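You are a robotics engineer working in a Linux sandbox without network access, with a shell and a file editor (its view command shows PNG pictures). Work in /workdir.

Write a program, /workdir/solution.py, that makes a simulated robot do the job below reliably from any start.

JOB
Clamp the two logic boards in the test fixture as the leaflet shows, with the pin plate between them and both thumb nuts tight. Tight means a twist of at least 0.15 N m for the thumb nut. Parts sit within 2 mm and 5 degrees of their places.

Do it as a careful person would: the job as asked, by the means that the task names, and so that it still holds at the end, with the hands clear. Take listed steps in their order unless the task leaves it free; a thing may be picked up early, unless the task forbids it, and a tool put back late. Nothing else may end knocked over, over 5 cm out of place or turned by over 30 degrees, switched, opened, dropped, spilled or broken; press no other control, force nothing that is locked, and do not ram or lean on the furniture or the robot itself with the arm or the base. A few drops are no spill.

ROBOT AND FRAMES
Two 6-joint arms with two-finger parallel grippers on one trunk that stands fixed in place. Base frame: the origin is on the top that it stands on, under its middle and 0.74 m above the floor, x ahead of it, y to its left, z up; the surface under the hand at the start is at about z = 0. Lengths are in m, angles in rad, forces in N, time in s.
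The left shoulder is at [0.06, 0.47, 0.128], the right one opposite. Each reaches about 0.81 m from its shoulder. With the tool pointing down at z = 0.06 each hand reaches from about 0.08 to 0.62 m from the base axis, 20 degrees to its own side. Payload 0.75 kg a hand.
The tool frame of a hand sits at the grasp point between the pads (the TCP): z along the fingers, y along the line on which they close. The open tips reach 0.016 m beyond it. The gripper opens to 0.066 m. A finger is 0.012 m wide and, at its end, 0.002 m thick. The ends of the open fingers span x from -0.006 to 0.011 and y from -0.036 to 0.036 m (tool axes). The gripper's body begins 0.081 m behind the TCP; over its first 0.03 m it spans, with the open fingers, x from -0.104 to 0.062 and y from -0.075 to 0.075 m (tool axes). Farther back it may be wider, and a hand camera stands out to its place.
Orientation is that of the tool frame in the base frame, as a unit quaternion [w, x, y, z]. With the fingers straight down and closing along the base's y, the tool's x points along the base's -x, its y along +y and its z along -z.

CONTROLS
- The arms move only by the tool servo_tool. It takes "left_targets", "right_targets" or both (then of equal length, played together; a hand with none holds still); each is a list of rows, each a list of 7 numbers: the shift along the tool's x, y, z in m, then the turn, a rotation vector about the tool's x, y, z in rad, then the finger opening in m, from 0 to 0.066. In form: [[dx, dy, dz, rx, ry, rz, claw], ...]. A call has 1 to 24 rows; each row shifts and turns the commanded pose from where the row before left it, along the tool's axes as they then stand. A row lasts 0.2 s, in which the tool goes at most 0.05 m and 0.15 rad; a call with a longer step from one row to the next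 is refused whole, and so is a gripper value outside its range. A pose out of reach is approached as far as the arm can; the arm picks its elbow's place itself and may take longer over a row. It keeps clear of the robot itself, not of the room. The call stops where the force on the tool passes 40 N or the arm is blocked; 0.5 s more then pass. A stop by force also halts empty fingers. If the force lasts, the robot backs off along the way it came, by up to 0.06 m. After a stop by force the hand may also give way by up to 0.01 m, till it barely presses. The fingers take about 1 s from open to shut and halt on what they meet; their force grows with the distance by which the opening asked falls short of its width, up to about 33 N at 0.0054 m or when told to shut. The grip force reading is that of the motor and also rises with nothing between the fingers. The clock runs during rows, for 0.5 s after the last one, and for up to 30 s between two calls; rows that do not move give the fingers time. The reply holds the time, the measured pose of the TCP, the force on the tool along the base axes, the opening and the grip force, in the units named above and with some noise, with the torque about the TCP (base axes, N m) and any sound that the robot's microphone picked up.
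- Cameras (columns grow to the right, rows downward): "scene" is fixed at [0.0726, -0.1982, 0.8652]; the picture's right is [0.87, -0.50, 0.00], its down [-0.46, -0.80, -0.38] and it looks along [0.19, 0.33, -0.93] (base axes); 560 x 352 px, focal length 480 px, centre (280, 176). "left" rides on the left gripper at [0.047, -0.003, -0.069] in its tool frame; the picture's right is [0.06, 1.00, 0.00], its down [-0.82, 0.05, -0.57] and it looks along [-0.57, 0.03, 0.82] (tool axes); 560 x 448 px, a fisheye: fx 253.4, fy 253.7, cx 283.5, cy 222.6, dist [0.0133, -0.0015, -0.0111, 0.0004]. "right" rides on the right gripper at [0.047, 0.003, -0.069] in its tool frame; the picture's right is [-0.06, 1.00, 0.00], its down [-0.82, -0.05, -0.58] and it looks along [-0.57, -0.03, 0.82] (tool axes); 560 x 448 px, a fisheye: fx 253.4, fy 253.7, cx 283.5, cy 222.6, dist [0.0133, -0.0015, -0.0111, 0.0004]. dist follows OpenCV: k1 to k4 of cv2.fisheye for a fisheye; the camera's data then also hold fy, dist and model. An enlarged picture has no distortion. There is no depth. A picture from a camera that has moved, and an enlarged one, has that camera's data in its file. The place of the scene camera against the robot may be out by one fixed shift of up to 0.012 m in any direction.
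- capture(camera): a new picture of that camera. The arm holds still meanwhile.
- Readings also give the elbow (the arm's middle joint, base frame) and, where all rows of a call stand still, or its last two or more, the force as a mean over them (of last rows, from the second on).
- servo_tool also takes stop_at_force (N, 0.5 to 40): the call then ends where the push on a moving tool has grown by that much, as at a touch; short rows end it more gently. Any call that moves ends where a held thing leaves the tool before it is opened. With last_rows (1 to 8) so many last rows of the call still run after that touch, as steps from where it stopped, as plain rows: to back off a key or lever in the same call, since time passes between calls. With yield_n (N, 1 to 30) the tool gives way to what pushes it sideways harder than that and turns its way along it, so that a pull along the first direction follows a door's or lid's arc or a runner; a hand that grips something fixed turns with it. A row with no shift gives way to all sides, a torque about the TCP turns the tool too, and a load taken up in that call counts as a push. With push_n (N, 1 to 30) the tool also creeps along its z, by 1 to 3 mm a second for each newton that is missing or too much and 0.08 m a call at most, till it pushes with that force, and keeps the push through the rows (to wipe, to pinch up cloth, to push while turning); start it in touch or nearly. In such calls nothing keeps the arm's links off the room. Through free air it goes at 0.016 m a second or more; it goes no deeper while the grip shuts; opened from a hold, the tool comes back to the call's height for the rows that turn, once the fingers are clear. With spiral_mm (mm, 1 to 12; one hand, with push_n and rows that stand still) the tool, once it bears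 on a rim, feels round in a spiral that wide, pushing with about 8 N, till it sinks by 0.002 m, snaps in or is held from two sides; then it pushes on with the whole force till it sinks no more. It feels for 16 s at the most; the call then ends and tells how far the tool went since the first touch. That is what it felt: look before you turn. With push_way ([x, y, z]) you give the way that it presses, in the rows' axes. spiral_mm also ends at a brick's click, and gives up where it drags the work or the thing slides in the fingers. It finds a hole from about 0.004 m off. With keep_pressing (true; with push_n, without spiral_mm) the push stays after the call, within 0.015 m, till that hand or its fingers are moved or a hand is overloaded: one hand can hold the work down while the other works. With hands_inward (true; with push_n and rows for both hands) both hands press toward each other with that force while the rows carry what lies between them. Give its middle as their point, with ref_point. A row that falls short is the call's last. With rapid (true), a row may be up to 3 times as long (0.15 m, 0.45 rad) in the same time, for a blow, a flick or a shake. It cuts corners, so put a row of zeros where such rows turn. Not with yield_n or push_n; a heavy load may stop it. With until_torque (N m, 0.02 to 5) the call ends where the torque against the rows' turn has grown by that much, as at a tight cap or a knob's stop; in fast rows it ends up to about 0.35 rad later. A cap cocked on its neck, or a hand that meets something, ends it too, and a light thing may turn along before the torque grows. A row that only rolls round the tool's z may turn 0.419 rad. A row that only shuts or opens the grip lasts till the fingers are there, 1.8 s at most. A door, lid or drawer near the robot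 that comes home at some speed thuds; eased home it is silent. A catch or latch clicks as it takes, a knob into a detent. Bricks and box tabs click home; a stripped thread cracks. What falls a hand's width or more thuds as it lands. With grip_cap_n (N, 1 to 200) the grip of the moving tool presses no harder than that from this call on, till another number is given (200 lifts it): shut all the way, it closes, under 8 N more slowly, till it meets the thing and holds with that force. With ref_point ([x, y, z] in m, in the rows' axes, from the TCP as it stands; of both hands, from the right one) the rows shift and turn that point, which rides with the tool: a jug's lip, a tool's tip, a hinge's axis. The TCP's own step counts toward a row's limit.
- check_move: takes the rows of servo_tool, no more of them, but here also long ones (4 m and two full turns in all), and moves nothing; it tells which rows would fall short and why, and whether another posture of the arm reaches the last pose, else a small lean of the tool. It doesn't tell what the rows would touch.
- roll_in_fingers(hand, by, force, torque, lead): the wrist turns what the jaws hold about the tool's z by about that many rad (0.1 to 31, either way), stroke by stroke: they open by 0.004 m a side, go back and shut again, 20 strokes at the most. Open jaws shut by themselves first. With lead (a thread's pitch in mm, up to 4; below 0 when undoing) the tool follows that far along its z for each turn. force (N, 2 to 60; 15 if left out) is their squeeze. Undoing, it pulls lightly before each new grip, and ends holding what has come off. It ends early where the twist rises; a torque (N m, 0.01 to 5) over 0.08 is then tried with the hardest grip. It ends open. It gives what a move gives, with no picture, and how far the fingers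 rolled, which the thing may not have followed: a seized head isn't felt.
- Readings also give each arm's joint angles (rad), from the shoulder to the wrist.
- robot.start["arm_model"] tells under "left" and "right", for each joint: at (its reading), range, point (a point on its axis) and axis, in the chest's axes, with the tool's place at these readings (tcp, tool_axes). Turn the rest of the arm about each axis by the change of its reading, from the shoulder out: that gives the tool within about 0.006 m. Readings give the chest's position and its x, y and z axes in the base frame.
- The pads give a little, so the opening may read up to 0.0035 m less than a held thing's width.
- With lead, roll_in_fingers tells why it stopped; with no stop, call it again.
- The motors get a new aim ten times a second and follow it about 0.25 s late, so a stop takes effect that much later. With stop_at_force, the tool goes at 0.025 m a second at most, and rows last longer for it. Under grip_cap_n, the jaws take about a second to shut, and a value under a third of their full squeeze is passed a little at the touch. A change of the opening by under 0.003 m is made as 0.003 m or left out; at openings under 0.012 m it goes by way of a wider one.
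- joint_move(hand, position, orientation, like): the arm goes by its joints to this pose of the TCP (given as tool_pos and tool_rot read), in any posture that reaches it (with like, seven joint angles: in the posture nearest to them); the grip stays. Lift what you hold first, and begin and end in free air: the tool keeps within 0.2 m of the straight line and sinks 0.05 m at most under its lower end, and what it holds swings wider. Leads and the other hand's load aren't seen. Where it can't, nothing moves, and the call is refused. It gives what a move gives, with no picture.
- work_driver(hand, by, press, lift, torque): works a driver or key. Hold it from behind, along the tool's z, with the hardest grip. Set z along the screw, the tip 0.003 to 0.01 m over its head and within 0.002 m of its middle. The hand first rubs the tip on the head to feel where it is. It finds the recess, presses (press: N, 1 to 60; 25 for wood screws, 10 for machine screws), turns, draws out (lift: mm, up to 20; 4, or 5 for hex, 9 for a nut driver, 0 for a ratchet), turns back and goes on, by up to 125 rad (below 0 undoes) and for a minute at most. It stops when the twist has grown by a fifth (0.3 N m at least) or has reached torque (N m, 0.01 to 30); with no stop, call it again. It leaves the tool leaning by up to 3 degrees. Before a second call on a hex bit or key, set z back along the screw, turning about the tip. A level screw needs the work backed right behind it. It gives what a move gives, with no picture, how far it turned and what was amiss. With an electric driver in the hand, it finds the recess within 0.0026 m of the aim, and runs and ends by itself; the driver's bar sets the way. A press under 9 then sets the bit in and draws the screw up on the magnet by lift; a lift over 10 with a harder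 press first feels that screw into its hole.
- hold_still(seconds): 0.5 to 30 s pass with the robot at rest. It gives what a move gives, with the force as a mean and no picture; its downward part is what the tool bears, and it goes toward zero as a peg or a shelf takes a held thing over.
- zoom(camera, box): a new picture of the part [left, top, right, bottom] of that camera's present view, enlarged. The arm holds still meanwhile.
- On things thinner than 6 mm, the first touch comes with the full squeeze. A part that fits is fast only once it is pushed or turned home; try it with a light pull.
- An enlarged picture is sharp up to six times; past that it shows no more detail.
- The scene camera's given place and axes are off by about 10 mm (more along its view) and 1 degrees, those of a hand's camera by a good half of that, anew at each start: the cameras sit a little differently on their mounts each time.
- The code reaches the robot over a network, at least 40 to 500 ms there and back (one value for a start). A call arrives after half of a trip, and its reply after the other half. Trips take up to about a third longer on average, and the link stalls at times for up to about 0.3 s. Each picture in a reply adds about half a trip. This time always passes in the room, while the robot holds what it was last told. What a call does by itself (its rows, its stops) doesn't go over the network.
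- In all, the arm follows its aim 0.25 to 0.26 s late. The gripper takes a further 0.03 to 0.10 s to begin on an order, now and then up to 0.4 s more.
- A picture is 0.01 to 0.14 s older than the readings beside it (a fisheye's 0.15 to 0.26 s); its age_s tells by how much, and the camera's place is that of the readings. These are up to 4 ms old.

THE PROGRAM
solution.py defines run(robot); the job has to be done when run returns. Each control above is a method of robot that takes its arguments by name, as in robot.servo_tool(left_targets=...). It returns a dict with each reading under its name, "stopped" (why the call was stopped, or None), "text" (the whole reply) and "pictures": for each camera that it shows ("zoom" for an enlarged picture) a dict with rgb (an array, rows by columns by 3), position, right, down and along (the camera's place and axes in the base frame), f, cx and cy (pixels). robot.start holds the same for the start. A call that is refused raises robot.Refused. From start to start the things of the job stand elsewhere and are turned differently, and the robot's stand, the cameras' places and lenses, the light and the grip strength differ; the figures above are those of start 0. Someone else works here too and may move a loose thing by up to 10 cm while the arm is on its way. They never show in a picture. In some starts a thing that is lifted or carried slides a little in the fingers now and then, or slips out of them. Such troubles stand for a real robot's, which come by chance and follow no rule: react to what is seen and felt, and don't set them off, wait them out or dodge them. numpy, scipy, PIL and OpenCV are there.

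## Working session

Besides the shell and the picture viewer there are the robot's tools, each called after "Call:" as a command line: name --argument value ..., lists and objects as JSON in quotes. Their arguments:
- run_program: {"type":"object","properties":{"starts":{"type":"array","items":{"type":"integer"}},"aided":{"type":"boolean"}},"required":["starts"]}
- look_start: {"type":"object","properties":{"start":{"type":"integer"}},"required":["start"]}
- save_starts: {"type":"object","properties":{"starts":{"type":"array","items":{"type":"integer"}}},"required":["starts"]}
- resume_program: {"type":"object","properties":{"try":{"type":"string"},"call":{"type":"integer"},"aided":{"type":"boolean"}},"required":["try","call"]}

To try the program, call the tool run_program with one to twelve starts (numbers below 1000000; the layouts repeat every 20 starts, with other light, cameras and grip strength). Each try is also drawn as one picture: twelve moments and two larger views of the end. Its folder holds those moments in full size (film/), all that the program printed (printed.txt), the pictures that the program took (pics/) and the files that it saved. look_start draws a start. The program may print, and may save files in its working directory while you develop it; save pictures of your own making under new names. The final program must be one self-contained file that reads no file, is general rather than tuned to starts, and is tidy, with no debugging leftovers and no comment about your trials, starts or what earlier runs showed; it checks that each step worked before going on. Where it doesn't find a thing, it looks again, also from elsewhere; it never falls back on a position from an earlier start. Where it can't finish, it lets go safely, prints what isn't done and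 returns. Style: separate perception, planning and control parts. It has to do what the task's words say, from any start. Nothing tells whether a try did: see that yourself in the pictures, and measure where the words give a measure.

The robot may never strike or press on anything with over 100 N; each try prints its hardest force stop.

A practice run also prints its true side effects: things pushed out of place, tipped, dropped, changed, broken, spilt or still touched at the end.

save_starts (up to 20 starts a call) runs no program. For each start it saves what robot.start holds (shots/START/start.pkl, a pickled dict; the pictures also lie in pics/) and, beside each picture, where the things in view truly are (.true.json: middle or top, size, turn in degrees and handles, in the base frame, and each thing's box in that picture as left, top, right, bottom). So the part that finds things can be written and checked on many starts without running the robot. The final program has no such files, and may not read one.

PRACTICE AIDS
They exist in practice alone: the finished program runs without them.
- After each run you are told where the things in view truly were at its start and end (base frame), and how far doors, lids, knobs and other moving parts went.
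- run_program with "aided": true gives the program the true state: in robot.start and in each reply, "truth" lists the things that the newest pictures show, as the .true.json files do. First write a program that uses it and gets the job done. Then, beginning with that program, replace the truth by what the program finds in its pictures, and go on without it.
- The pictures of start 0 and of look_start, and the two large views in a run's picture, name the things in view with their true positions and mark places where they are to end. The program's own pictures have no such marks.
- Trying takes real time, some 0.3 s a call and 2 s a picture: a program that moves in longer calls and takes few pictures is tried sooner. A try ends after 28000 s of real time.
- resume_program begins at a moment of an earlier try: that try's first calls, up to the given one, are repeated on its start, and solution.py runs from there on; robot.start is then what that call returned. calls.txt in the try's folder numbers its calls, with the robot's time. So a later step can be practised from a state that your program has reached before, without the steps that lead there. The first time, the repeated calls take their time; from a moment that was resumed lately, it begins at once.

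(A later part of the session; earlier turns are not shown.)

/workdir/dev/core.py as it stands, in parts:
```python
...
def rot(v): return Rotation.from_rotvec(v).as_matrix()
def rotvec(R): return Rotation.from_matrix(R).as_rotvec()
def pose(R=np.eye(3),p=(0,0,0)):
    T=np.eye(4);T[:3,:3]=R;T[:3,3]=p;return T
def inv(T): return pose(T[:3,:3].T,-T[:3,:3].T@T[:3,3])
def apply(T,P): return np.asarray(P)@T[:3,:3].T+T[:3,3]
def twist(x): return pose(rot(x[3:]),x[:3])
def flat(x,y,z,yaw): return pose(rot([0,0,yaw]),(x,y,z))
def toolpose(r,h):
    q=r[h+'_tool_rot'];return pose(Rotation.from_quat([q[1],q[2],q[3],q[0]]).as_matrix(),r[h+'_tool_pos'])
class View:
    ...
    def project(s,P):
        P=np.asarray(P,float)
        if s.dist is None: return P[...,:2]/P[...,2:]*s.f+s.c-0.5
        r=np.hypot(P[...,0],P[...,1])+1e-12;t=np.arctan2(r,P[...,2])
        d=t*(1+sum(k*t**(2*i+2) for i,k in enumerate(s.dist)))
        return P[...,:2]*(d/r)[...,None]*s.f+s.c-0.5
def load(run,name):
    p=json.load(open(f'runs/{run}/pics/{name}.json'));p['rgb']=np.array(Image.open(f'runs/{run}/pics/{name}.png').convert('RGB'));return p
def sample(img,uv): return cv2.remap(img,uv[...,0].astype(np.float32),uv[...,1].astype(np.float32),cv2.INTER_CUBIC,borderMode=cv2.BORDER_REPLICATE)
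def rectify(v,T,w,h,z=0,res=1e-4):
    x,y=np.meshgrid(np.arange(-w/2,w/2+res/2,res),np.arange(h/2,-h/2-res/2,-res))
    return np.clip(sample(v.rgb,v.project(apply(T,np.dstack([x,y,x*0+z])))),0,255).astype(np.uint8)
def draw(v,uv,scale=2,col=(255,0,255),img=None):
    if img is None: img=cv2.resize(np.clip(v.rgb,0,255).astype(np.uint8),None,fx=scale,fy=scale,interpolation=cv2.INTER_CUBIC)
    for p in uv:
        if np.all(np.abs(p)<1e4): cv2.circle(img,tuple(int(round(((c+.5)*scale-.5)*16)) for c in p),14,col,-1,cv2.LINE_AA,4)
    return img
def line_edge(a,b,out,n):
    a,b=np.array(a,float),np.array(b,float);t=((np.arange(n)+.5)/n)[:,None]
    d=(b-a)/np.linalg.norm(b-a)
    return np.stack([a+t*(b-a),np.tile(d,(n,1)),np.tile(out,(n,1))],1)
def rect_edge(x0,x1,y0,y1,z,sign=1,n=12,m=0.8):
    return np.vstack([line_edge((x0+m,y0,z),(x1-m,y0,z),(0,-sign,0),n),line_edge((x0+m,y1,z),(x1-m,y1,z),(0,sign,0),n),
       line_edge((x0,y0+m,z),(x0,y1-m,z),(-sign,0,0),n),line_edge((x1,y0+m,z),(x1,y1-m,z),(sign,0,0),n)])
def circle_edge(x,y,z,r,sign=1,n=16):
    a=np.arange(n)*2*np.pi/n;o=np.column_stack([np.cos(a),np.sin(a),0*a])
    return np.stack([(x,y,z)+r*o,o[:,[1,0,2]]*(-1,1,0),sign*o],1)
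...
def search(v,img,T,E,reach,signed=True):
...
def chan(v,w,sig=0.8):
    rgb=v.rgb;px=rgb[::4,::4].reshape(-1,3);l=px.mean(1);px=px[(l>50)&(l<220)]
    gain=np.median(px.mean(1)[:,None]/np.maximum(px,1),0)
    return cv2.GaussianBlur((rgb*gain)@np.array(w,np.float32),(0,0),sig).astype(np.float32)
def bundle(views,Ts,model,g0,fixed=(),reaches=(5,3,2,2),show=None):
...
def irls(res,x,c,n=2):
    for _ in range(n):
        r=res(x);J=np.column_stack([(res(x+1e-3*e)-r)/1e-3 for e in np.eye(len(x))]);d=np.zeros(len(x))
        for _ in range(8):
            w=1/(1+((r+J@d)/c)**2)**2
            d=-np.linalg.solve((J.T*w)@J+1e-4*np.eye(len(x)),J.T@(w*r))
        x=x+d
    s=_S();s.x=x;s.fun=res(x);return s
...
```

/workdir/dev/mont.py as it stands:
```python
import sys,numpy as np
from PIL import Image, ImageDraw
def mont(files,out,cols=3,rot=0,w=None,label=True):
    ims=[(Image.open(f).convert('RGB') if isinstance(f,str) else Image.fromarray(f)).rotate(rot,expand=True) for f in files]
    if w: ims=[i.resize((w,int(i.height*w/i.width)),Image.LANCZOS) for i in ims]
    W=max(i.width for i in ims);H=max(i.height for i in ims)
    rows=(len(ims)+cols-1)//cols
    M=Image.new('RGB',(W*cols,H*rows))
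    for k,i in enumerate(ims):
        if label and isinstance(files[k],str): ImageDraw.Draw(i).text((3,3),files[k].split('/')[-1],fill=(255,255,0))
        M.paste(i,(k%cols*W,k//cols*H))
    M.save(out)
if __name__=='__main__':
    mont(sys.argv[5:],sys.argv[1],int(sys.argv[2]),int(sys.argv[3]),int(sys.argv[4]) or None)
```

View /workdir/pics/a.png

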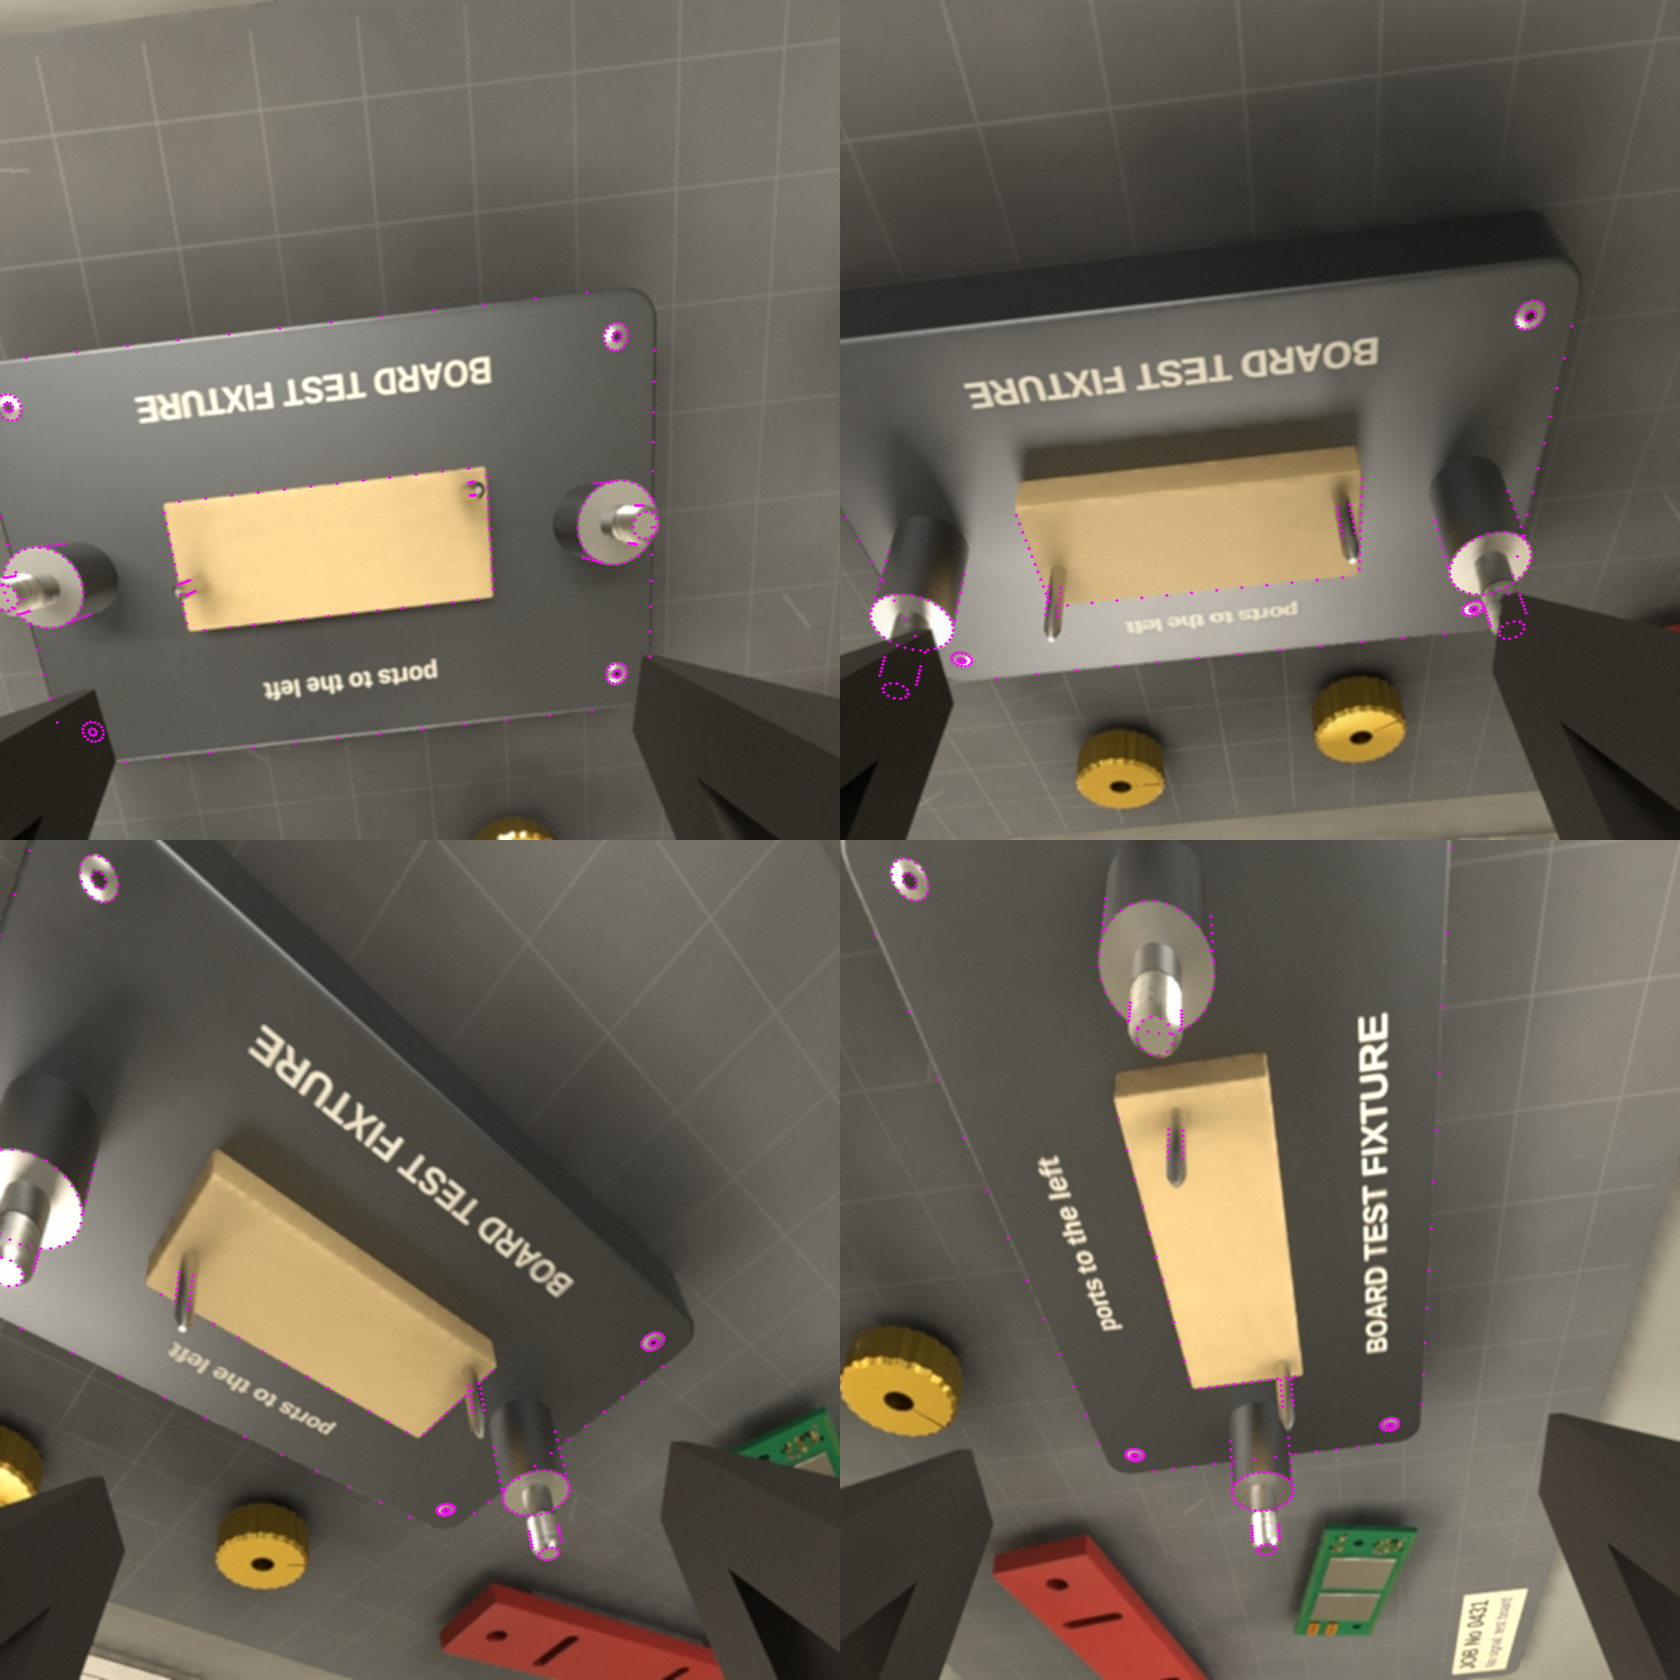

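```bash
cd /workdir; cat > dev/ba2.py <<'EOF'
import sys;sys.path.insert(0,'dev')
from core import *
from mont import mont
log=pickle.load(open('runs/005_start1/log.pkl','rb'))
CH=dict(green=(-.6,1,-.4),blue=(-.7,-.3,1),plate=(.7,.3,-1),bar=(1,-.7,-.3))
SZ=dict(green=(68,30,2),blue=(68,30,2),plate=(76,38,6),bar=(128,32,8))
def init(v,name,x,y,yaw):
    w,h,t=SZ[name];T=inv(v.pose)@flat(x,y,.014,np.radians(yaw));c=chan(v,CH[name])
    X,Y=np.meshgrid(np.arange(-.1,.1,5e-4),np.arange(-.1,.1,5e-4))
    m=sample(c,v.project(apply(T,np.dstack([X,Y,X*0+t/1000]))))>22
    m=cv2.morphologyEx(m.astype(np.uint8),cv2.MORPH_CLOSE,np.ones((5,5)))
    cs=cv2.findContours(m,cv2.RETR_EXTERNAL,cv2.CHAIN_APPROX_NONE)[0]
    cs=max(cs,key=lambda c:cv2.contourArea(c)/(30+np.linalg.norm(c.mean((0,1))-200)))
    (cx,cy),(a,b),an=cv2.minAreaRect(cs)
    if a<b: an+=90
    an=(an+90)%180-90
    T=T@flat(cx*5e-4-.1,cy*5e-4-.1,0,np.radians(an))
    for reach in(25,18,12,8,5,3):
        eye=inv(T)[:3,3]*1000;E=outline(w/2,h/2,t,eye,w/2,h/2)
        uv,n,b=search(v,c,T,E,reach);ok=b>3
        s=irls(lambda x:np.r_[((v.project(apply(T@twist(x/1000),E[:,0]/1000))-uv)*n).sum(1)[ok],x*.02],np.zeros(6),reach/3)
        T=T@twist(s.x/1000)
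    return T
def outline(a,b,t,eye,a0,b0):
    E=rect_edge(-a,a,-b,b,t,n=20);E0=rect_edge(-a0,a0,-b0,b0,0,n=20)
    E[((eye-E0[:,0])*E0[:,2]).sum(1)>0,0,2]=0
    return E
S={'plate':[(View(log[i][3]),.172,-.17,-69) for i in(25,27,29)]+[(View(load('003_start0','021_zoom')),.222,-.12,-69)],
'blue':[(View(log[i][3]),.272,-.175,-12) for i in(31,33,35)]+[(View(load('003_start0',n)),.322,-.125,-12) for n in('021_zoom','025_zoom')],
'green':[(View(load('003_start0','033_zoom')),.235,.175,-104)],
'bar':[(View(load('003_start0','037_zoom')),.32,.195,-81)]}
if __name__=='__main__':
    out={};ims=[]
    for n,L in S.items():
        out[n]=[init(v,n,*a) for v,*a in L]
        k={'plate':3,'blue':4}.get(n,0);w=.08 if n!='bar' else .16;res=w/800
        im=rectify(L[k][0],out[n][k],w,w/2,SZ[n][2]/1000,res).copy()
        for x in np.arange(-w/2,w/2,.005 if n!='bar' else .01):
            for y in np.arange(-w/4,w/4,.005 if n!='bar' else .01): cv2.circle(im,(round((x+w/2)/res),round((w/4-y)/res)),1,(255,0,255),-1)
        ims.append(im)
    pickle.dump(out,open('dev/partposes.pkl','wb'))
    mont(ims,'pics/a.png',2)
EOF
python3 dev/ba2.py
```

```text
(no output)
```

View /workdir/pics/a.png

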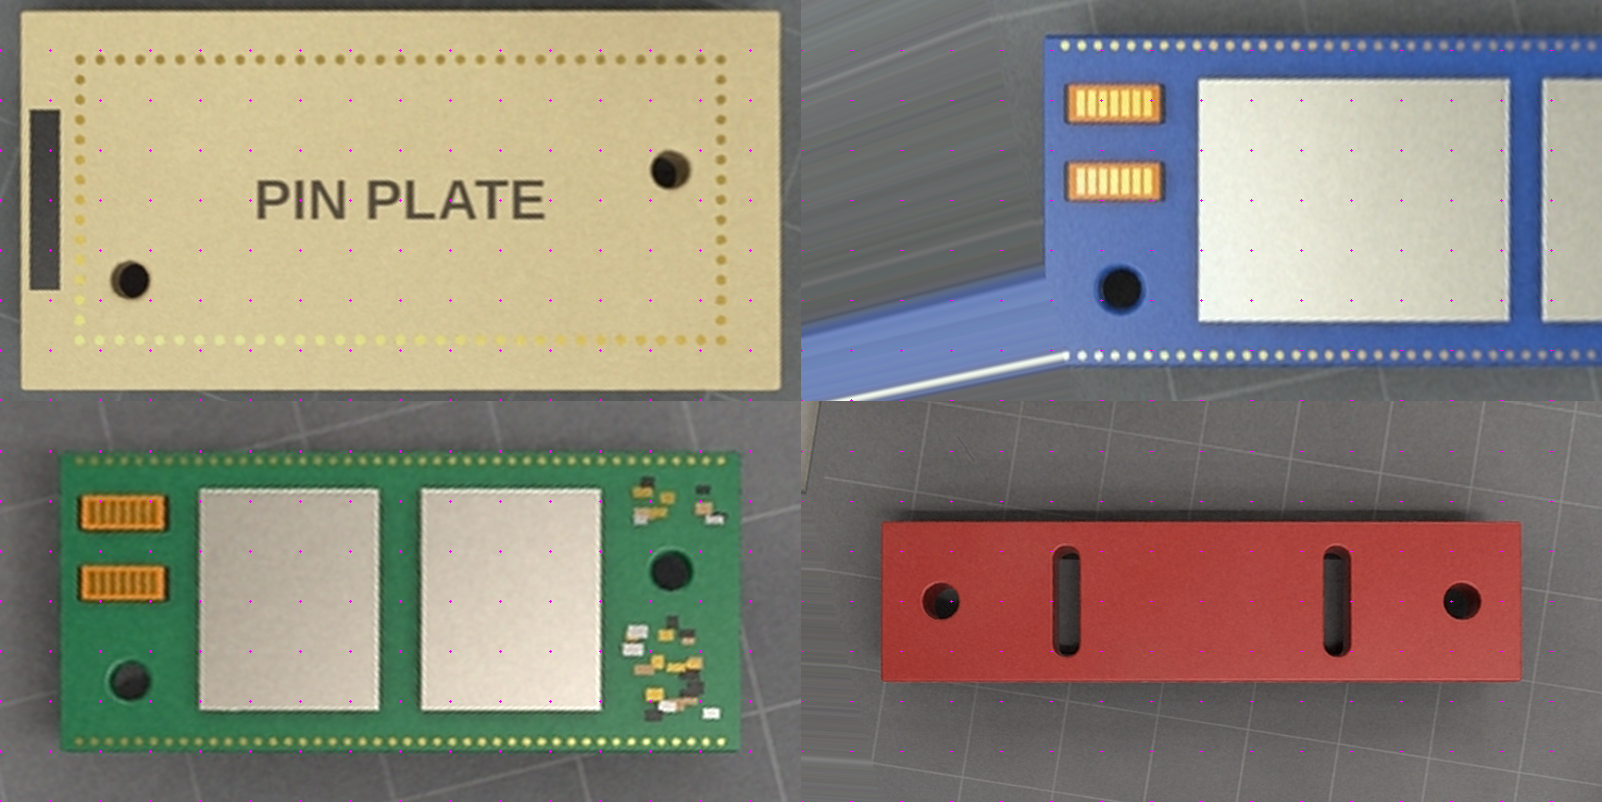

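```bash
cd /workdir; cat > dev/ba3.py <<'EOF'
import sys;sys.path.insert(0,'dev')
from core import *
from mont import mont
log=pickle.load(open('runs/005_start1/log.pkl','rb'))
def nominal(h):
    a=[]
    for i in range(20):
        d=pickle.load(open(f'shots/{i}/start.pkl','rb'));T=inv(toolpose(d,h))@View(d['pictures'][h]).pose;a.append(np.r_[T[:3,3],rotvec(T[:3,:3])])
    a=np.array(a);print(h,a.mean(0).round(4),a.std(0).round(4));return pose(rot(a.mean(0)[3:]),a.mean(0)[:3])
N={h:nominal(h) for h in('left','right')}
def fmodel(g,w):
    E=[]
    for s in(-1,1):
        m=np.array([1,s,1]);o=np.array([0,s*w/2,0])
        A=np.array([g['ax'],g['ay'],16]);A2=np.array([g['ax'],g['ay2'],16]);B=np.array([-g['ax'],g['by'],g['bz']])
        C=np.array([g['cx'],g['cy'],-4]);D=np.array([g['dx'],g['dy'],-14])
        L=lambda a,b,t0,t1,out,n:line_edge((a+t0*(b-a))*m+o,(a+t1*(b-a))*m+o,np.array(out)*m,n)
        E+=[L(A,B,.12,.9,(0,-1,0),12),L(A2,C,.08,1,(1,0,1),20),L(B,D,.05,1,(0,-1,0),20)]
    return np.vstack(E)
g=dict(ax=5,ay=0,ay2=1,by=0,bz=16,cx=11,cy=13,dx=-14,dy=2)
V=[(0,View(log[i][3]),log[i][2]['right_grip_width']*1000) for i in(1,3)]+[(1,View(log[i][3]),log[i][2]['left_grip_width']*1000) for i in(7,9)]
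Ts=[inv(N['right']),inv(N['left'])]
# rough manual start
pts={0:[(104,120),(115,160),(415,101),(409,143)],1:[(187,115),(194,156),(329,106),(328,148)]}
def r0(x):
    r=[]
    for k in pts:
        w=V[k][2]/2;P=np.array([[x[6],-w-x[7],16],[-x[6],-w-x[7],16],[x[6],w+x[7],16],[-x[6],w+x[7],16]])/1000
        r+=list((V[k][1].project(apply(Ts[0]@twist(x[:6]/1000),P))-pts[k]).ravel())
    return np.r_[r,x[3:6]/10]
s=least_squares(r0,np.r_[np.zeros(6),5,0]);print(s.x.round(2),np.abs(s.fun).max());Ts[0]=Ts[0]@twist(s.x[:6]/1000);g['ax']=s.x[6]
def backproj(k,uv,z):
    v=V[k][1];d=inv(Ts[0])[:3,:3]@np.r_[(np.array(uv)+.5-v.c)/v.f,1];o=inv(Ts[0])[:3,3];return o,d
for name,a,b,z in(('C',(0,165),(0,190),-4),('D',(20,420),(130,430),-14)):
    pass
ims=[draw(v,v.project(apply(Ts[k],fmodel(g,w)[:,0]/1000)),1.2) for k,v,w in V]
mont(ims,'pics/a.png',2)
pickle.dump((Ts,N),open('dev/f0.pkl','wb'))
EOF
python3 dev/ba3.py
```

```text
left [ 0.0472 -0.0029 -0.0693 -0.4896 -0.4609  1.459 ] [0.0004 0.0003 0.0002 0.0014 0.0012 0.0015]
right [ 0.0469  0.0023 -0.0685 -0.4682 -0.4979  1.5744] [0.0011 0.0014 0.0002 0.0013 0.0015 0.0012]
[ 2.46 -3.86  3.73  5.31 -1.05 -2.64  5.    0.2 ] 0.7400387308679512
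```

View /workdir/pics/a.png

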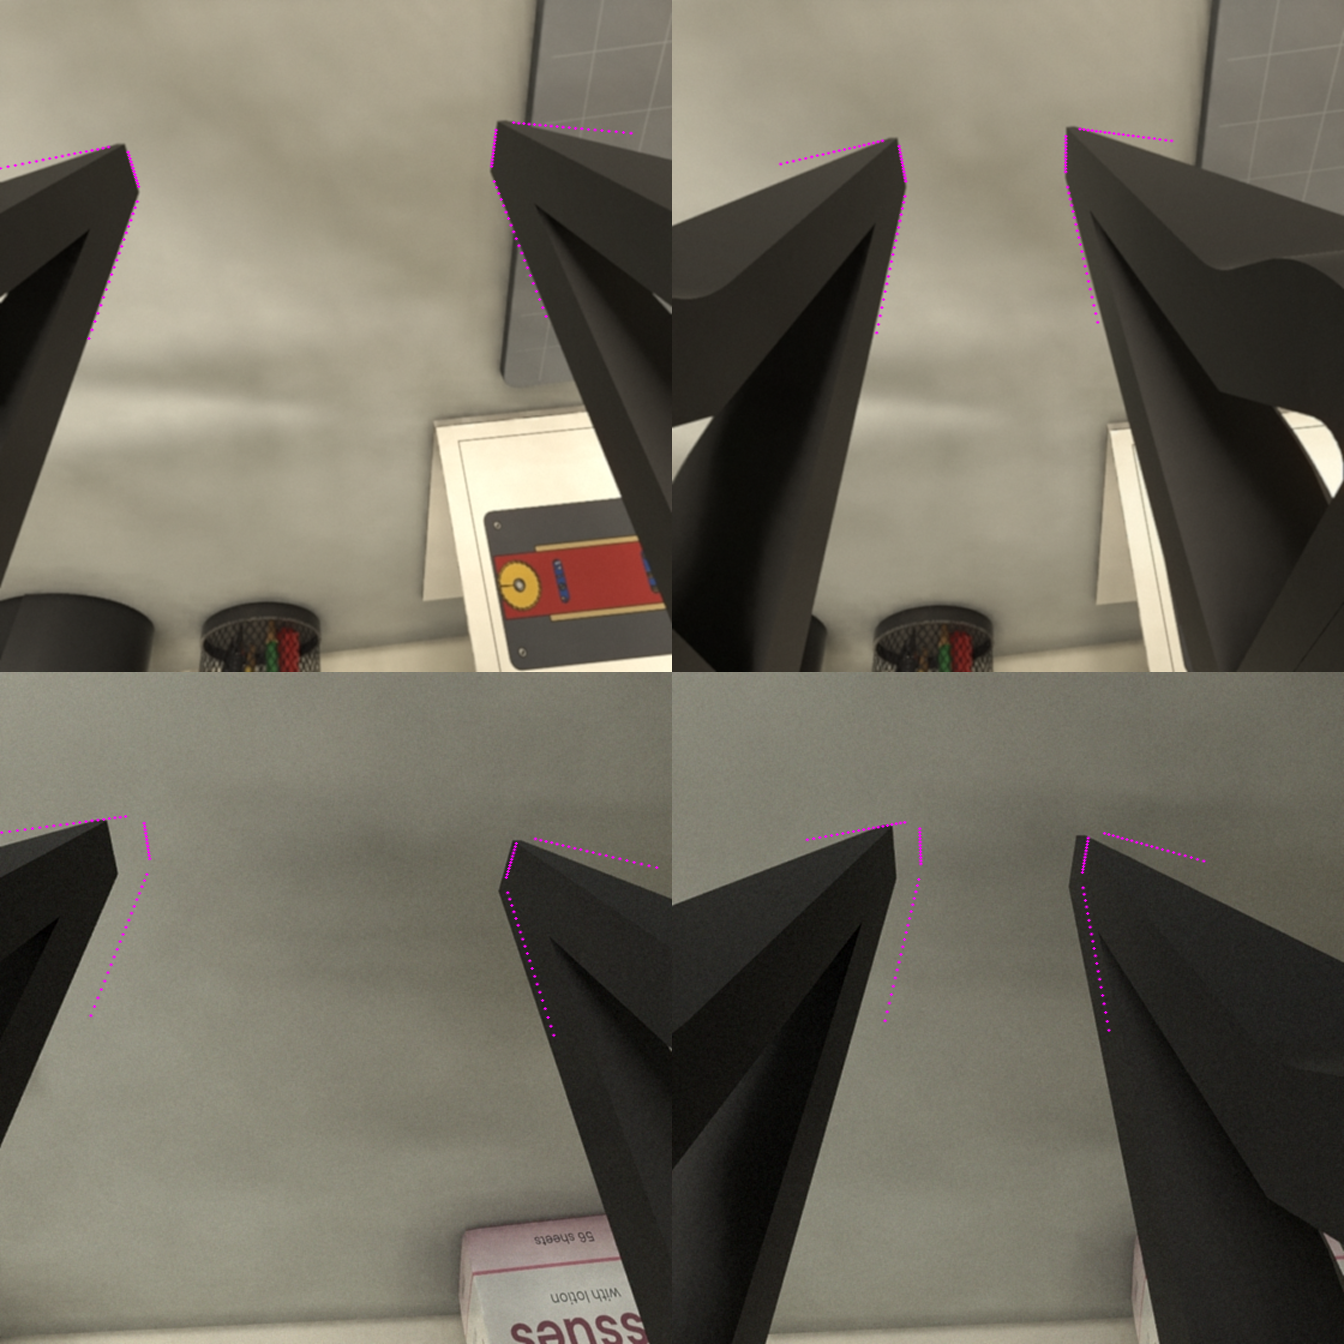

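```bash
cd /workdir; cat > dev/ba4.py <<'EOF'
import sys;sys.path.insert(0,'dev')
from core import *
from mont import mont
log=pickle.load(open('runs/005_start1/log.pkl','rb'))
Ts0,N=pickle.load(open('dev/f0.pkl','rb'))
def fmodel(g,w):
    E=[]
    for s in(-1,1):
        m=np.array([1,s,1]);o=np.array([0,s*w/2,0])
        A=np.array([g['x0']+g['ax'],g['ay'],g['az']]);A2=A+[0,g['ay2'],0];B=np.array([g['x0']-g['ax'],g['ay'],g['bz']])
        C=np.array([g['cx'],g['cy'],-4]);D=np.array([g['dx'],g['dy'],-20])
        L=lambda a,b,t0,t1,out,n:line_edge((a+t0*(b-a))*m+o,(a+t1*(b-a))*m+o,np.array(out)*m,n)
        E+=[L(A,B,.12,.9,(0,-1,0),12),L(A2,C,.08,1,(1,0,1),20),L(B,D,.05,1,(0,-1,0),20)]
    return np.vstack(E)
g=dict(x0=0,ax=5,ay=0.2,az=16,bz=16,ay2=1,cx=7.5,cy=12,dx=-14,dy=3.2)
def dark(v): return -cv2.GaussianBlur(v.rgb.mean(2),(0,0),.8)
def coarse(v,T,w):
    img=cv2.GaussianBlur(np.log(v.rgb.mean(2)+15),(0,0),1.);E=fmodel(g,w)[::2]
    d=np.arange(-12,12.1,1.);G=np.stack(np.meshgrid(d,d,d),-1).reshape(-1,1,3)
    a=sample(img,v.project(apply(T,(E[:,0]+.6*E[:,2]+G)/1000)));b=sample(img,v.project(apply(T,(E[:,0]-.6*E[:,2]+G)/1000)))
    return T@pose(p=G[np.argmax(np.clip(a-b,-.2,.4).sum(1)),0]/1000)
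groups=[('right',[(View(log[i][3]),log[i][2]['right_grip_width']*1000) for i in(1,3,0,2)]),('left',[(View(log[i][3]),log[i][2]['left_grip_width']*1000) for i in(7,9,6,8)])]
for i in range(20):
    d=pickle.load(open(f'shots/{i}/start.pkl','rb'))
    if i!=1: groups+=[(h,[(View(d['pictures'][h]),66.)]) for h in('left','right')]
Ts=[coarse(L[0][0],inv(N[h]),L[0][1]) for h,L in groups]
for reach,free in((8,['cx','cy','dx','dy']),(4,['cx','cy','dx','dy','ay2']),(3,list(g)),(2,list(g)),(2,list(g))):
    M=[[search(v,dark(v),T,fmodel(g,w),reach) for v,w in L] for (h,L),T in zip(groups,Ts)];n=len(free)
    def res(x,split=False):
        gg=dict(g,**dict(zip(free,x)));r=[];Es={w:fmodel(gg,w)[:,0]/1000 for h,L in groups for v,w in L};pr=[]
        for k,((h,L),T) in enumerate(zip(groups,Ts)):
            T=T@twist(x[n+6*k:][:6]/1000)
            for (v,w),(uv,nn,b) in zip(L,M[k]): r.append(((v.project(apply(T,Es[w]))-uv)*nn).sum(1)[b>3])
            D=inv(N[h])@inv(T);pr.append(np.r_[D[:3,3]*1000,rotvec(D[:3,:3])*1000])
        if split: return r,np.array(pr)
        return np.concatenate(r+[(np.array(pr)*np.r_[[.03]*3,[.02]*3]).ravel()])
    s=irls(res,np.r_[[g[k] for k in free],np.zeros(6*len(Ts))],max(.5,reach/4),1)
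    r,pr=res(s.x,True)
    g.update(zip(free,s.x));Ts=[T@twist(s.x[n+6*k:][:6]/1000) for k,T in enumerate(Ts)]
    print({k:round(float(v),2) for k,v in g.items()},np.median(np.abs(s.fun)))
np.set_printoptions(suppress=True,linewidth=150)
print([round(float(np.median(np.abs(a))),2) for a in r]);print(pr.mean(0).round(2),pr.std(0).round(2),np.abs(pr).max(0).round(1));print(pr[:6].round(1))
EOF
time python3 dev/ba4.py
```

```text
{'x0': 0.0, 'ax': 5.0, 'ay': 0.2, 'az': 16.0, 'bz': 16.0, 'ay2': 1.0, 'cx': 8.94, 'cy': 10.36, 'dx': -17.38, 'dy': 3.48} 0.10211342443770917
{'x0': 0.0, 'ax': 5.0, 'ay': 0.2, 'az': 16.0, 'bz': 16.0, 'ay2': 1.84, 'cx': 9.19, 'cy': 10.21, 'dx': -17.38, 'dy': 3.52} 0.08270115088429048
{'x0': 3.5, 'ax': 4.92, 'ay': 0.02, 'az': 15.06, 'bz': 15.16, 'ay2': 2.13, 'cx': 12.34, 'cy': 10.12, 'dx': -14.13, 'dy': 3.56} 0.07359987332123215
{'x0': 3.88, 'ax': 4.91, 'ay': 0.02, 'az': 15.02, 'bz': 15.13, 'ay2': 2.2, 'cx': 12.73, 'cy': 10.06, 'dx': -13.73, 'dy': 3.55} 0.07188689812737399
{'x0': 3.94, 'ax': 4.91, 'ay': 0.02, 'az': 15.01, 'bz': 15.13, 'ay2': 2.19, 'cx': 12.78, 'cy': 10.06, 'dx': -13.67, 'dy': 3.55} 0.07222476909752518
[0.07, 0.11, 0.13, 0.15, 0.07, 0.14, 0.09, 0.18, 0.06, 0.06, 0.08, 0.06, 0.08, 0.06, 0.06, 0.05, 0.06, 0.05, 0.06, 0.05, 0.06, 0.2, 0.08, 0.07, 0.05, 0.07, 0.07, 0.05, 0.07, 0.06, 0.05, 0.07, 0.06, 0.07, 0.07, 0.07, 0.1, 0.05, 0.11, 0.07, 0.08, 0.07, 0.07, 0.07, 0.08, 0.07]
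[-0.09 -0.09  0.33 -0.52 -2.19  2.01] [3.27 3.23 6.18 6.36 8.66 6.95] [ 8.4  9.4 15.6 20.4 31.4 16.5]
[[  3.    2.1  -4.5   8.4   8.2   6.5]
 [  2.4  -3.8   3.7   8.3  10.6   7.7]
 [  1.    1.1  -1.2   6.2   1.1  16.5]
 [  0.9  -1.6   4.8  -4.4   2.   -2. ]
 [  3.2  -9.4   1.5   0.7   2.2   2.1]
 [  2.7   1.4  -6.2  -9.5 -16.6  -3.6]]
real	0m16.355s
user	0m16.904s
sys	0m0.584s
```

```bash
cd /workdir; python3 -c "
import pickle,sys
sys.path.insert(0,'dev')
from mont import mont
log=pickle.load(open('runs/005_start1/log.pkl','rb'))
mont([log[i][3]['rgb'] for i in (37,39,41)],'pics/a.png',3)
"
```

```text
(no output)
```

View /workdir/pics/a.png

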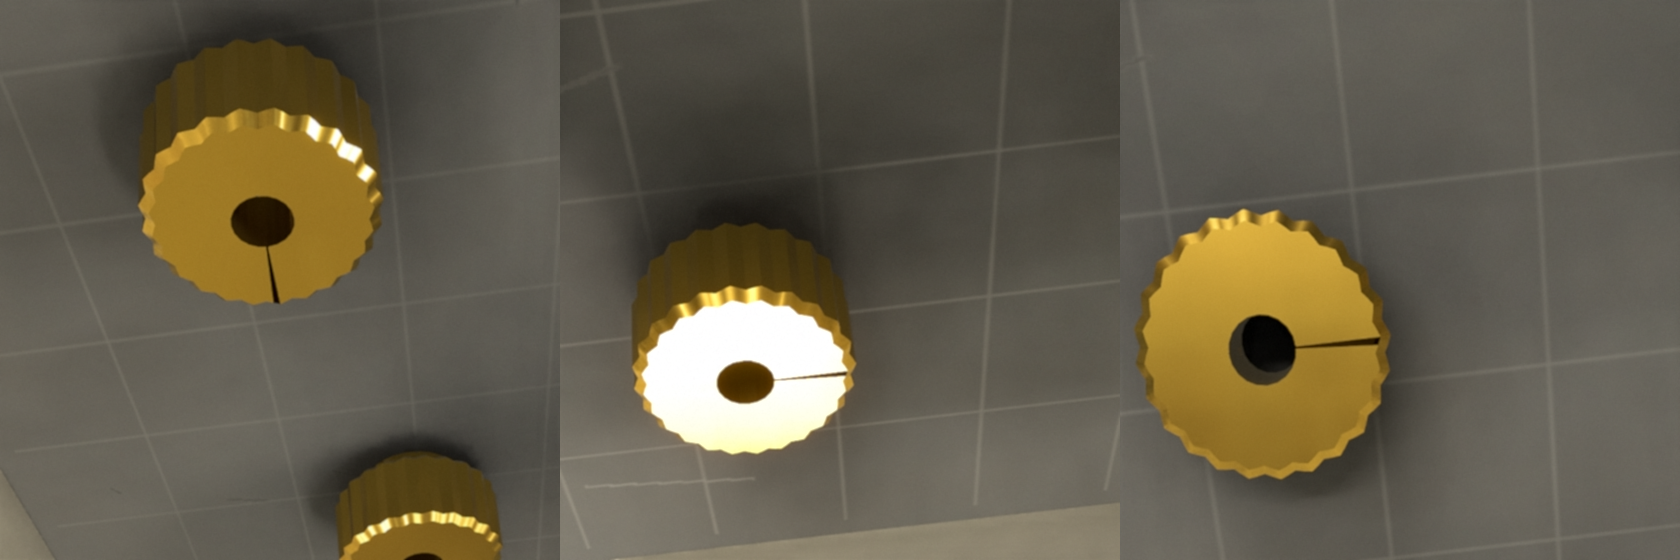

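```bash
cd /workdir; cat > dev/ba5.py <<'EOF'
import sys;sys.path.insert(0,'dev')
from core import *
from ba2 import S,CH,log
P=pickle.load(open('dev/partposes.pkl','rb'))
def rim(E,E0,eye,foot,sgn=1):
    f=sgn*((eye-E0[:,0])*E0[:,2]).sum(1)>0;E=E.copy()
    if foot is None: return E[~f]
    E[f,0,2]=foot;return E
def blue(g,eye):
    c=CH['blue']
    return [(rim(rect_edge(-34,34,-g['b'],g['b'],g['t'],n=20),rect_edge(-34,34,-15,15,0,n=20),eye,0),c,True,4),
     (rim(rect_edge(g['x0'],g['x1'],-g['sy'],g['sy'],g['h'],-1),rect_edge(-20,8,-11,11,0),eye,g['t']),c,True,4),
     (rim(rect_edge(g['x2'],g['x3'],-g['sy'],g['sy'],g['h'],-1),rect_edge(11,20,-11,11,0),eye,g['t']),c,True,4),
     (rim(circle_edge(g['h1x'],g['h1y'],g['t'],g['r'],-1),circle_edge(-27,-8,0,2,-1),eye,None),c,True,4),
     (rim(circle_edge(g['h2x'],g['h2y'],g['t'],g['r'],-1),circle_edge(27,3,0,2,-1),eye,None),c,True,4)]
g,Ts=bundle([s[0] for s in S['blue'][:4]],P['blue'][:4],blue,dict(b=15,t=2.3,h=3.8,x0=-20,x1=8,x2=11,x3=20,sy=11,h1x=-27,h1y=-8,h2x=27,h2y=3,r=2),reaches=(8,6,4,3,2,2),show=4)
def plate(g,eye):
    c=CH['plate']
    return [(rim(rect_edge(-38,38,-g['b'],g['b'],g['t'],n=20),rect_edge(-38,38,-19,19,0,n=20),eye,0),c,True,4),
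     (rect_edge(g['x0'],g['x1'],-g['sy'],g['sy'],g['h'],-1,m=.5),c,True,4),
     (circle_edge(g['h1x'],g['h1y'],g['t'],g['r'],-1),c,True,4),(circle_edge(g['h2x'],g['h2y'],g['t'],g['r'],-1),c,True,4)]
bundle([s[0] for s in S['plate']],P['plate'],plate,dict(b=19,t=6,h=6,x0=-37,x1=-34,sy=9,h1x=-27,h1y=-8,h2x=27,h2y=3,r=2),reaches=(6,4,3,2,2))
EOF
time python3 dev/ba5.py
```

```text
{'b': 15.01, 't': 3.05, 'h': 5.06, 'x0': -20.04, 'x1': 8.02, 'x2': 10.98, 'x3': 19.96, 'sy': 11.01, 'h1x': -27.03, 'h1y': -8.05, 'h2x': 26.92, 'h2y': 2.94, 'r': 1.85} median px 0.137 725
{'b': 19.02, 't': 5.73, 'h': 6.04, 'x0': -37.0, 'x1': -34.02, 'sy': 8.98, 'h1x': -27.04, 'h1y': -8.04, 'h2x': 27.01, 'h2y': 3.02, 'r': 1.82} median px 0.092 355
real	0m4.297s
user	0m4.822s
sys	0m0.161s
```

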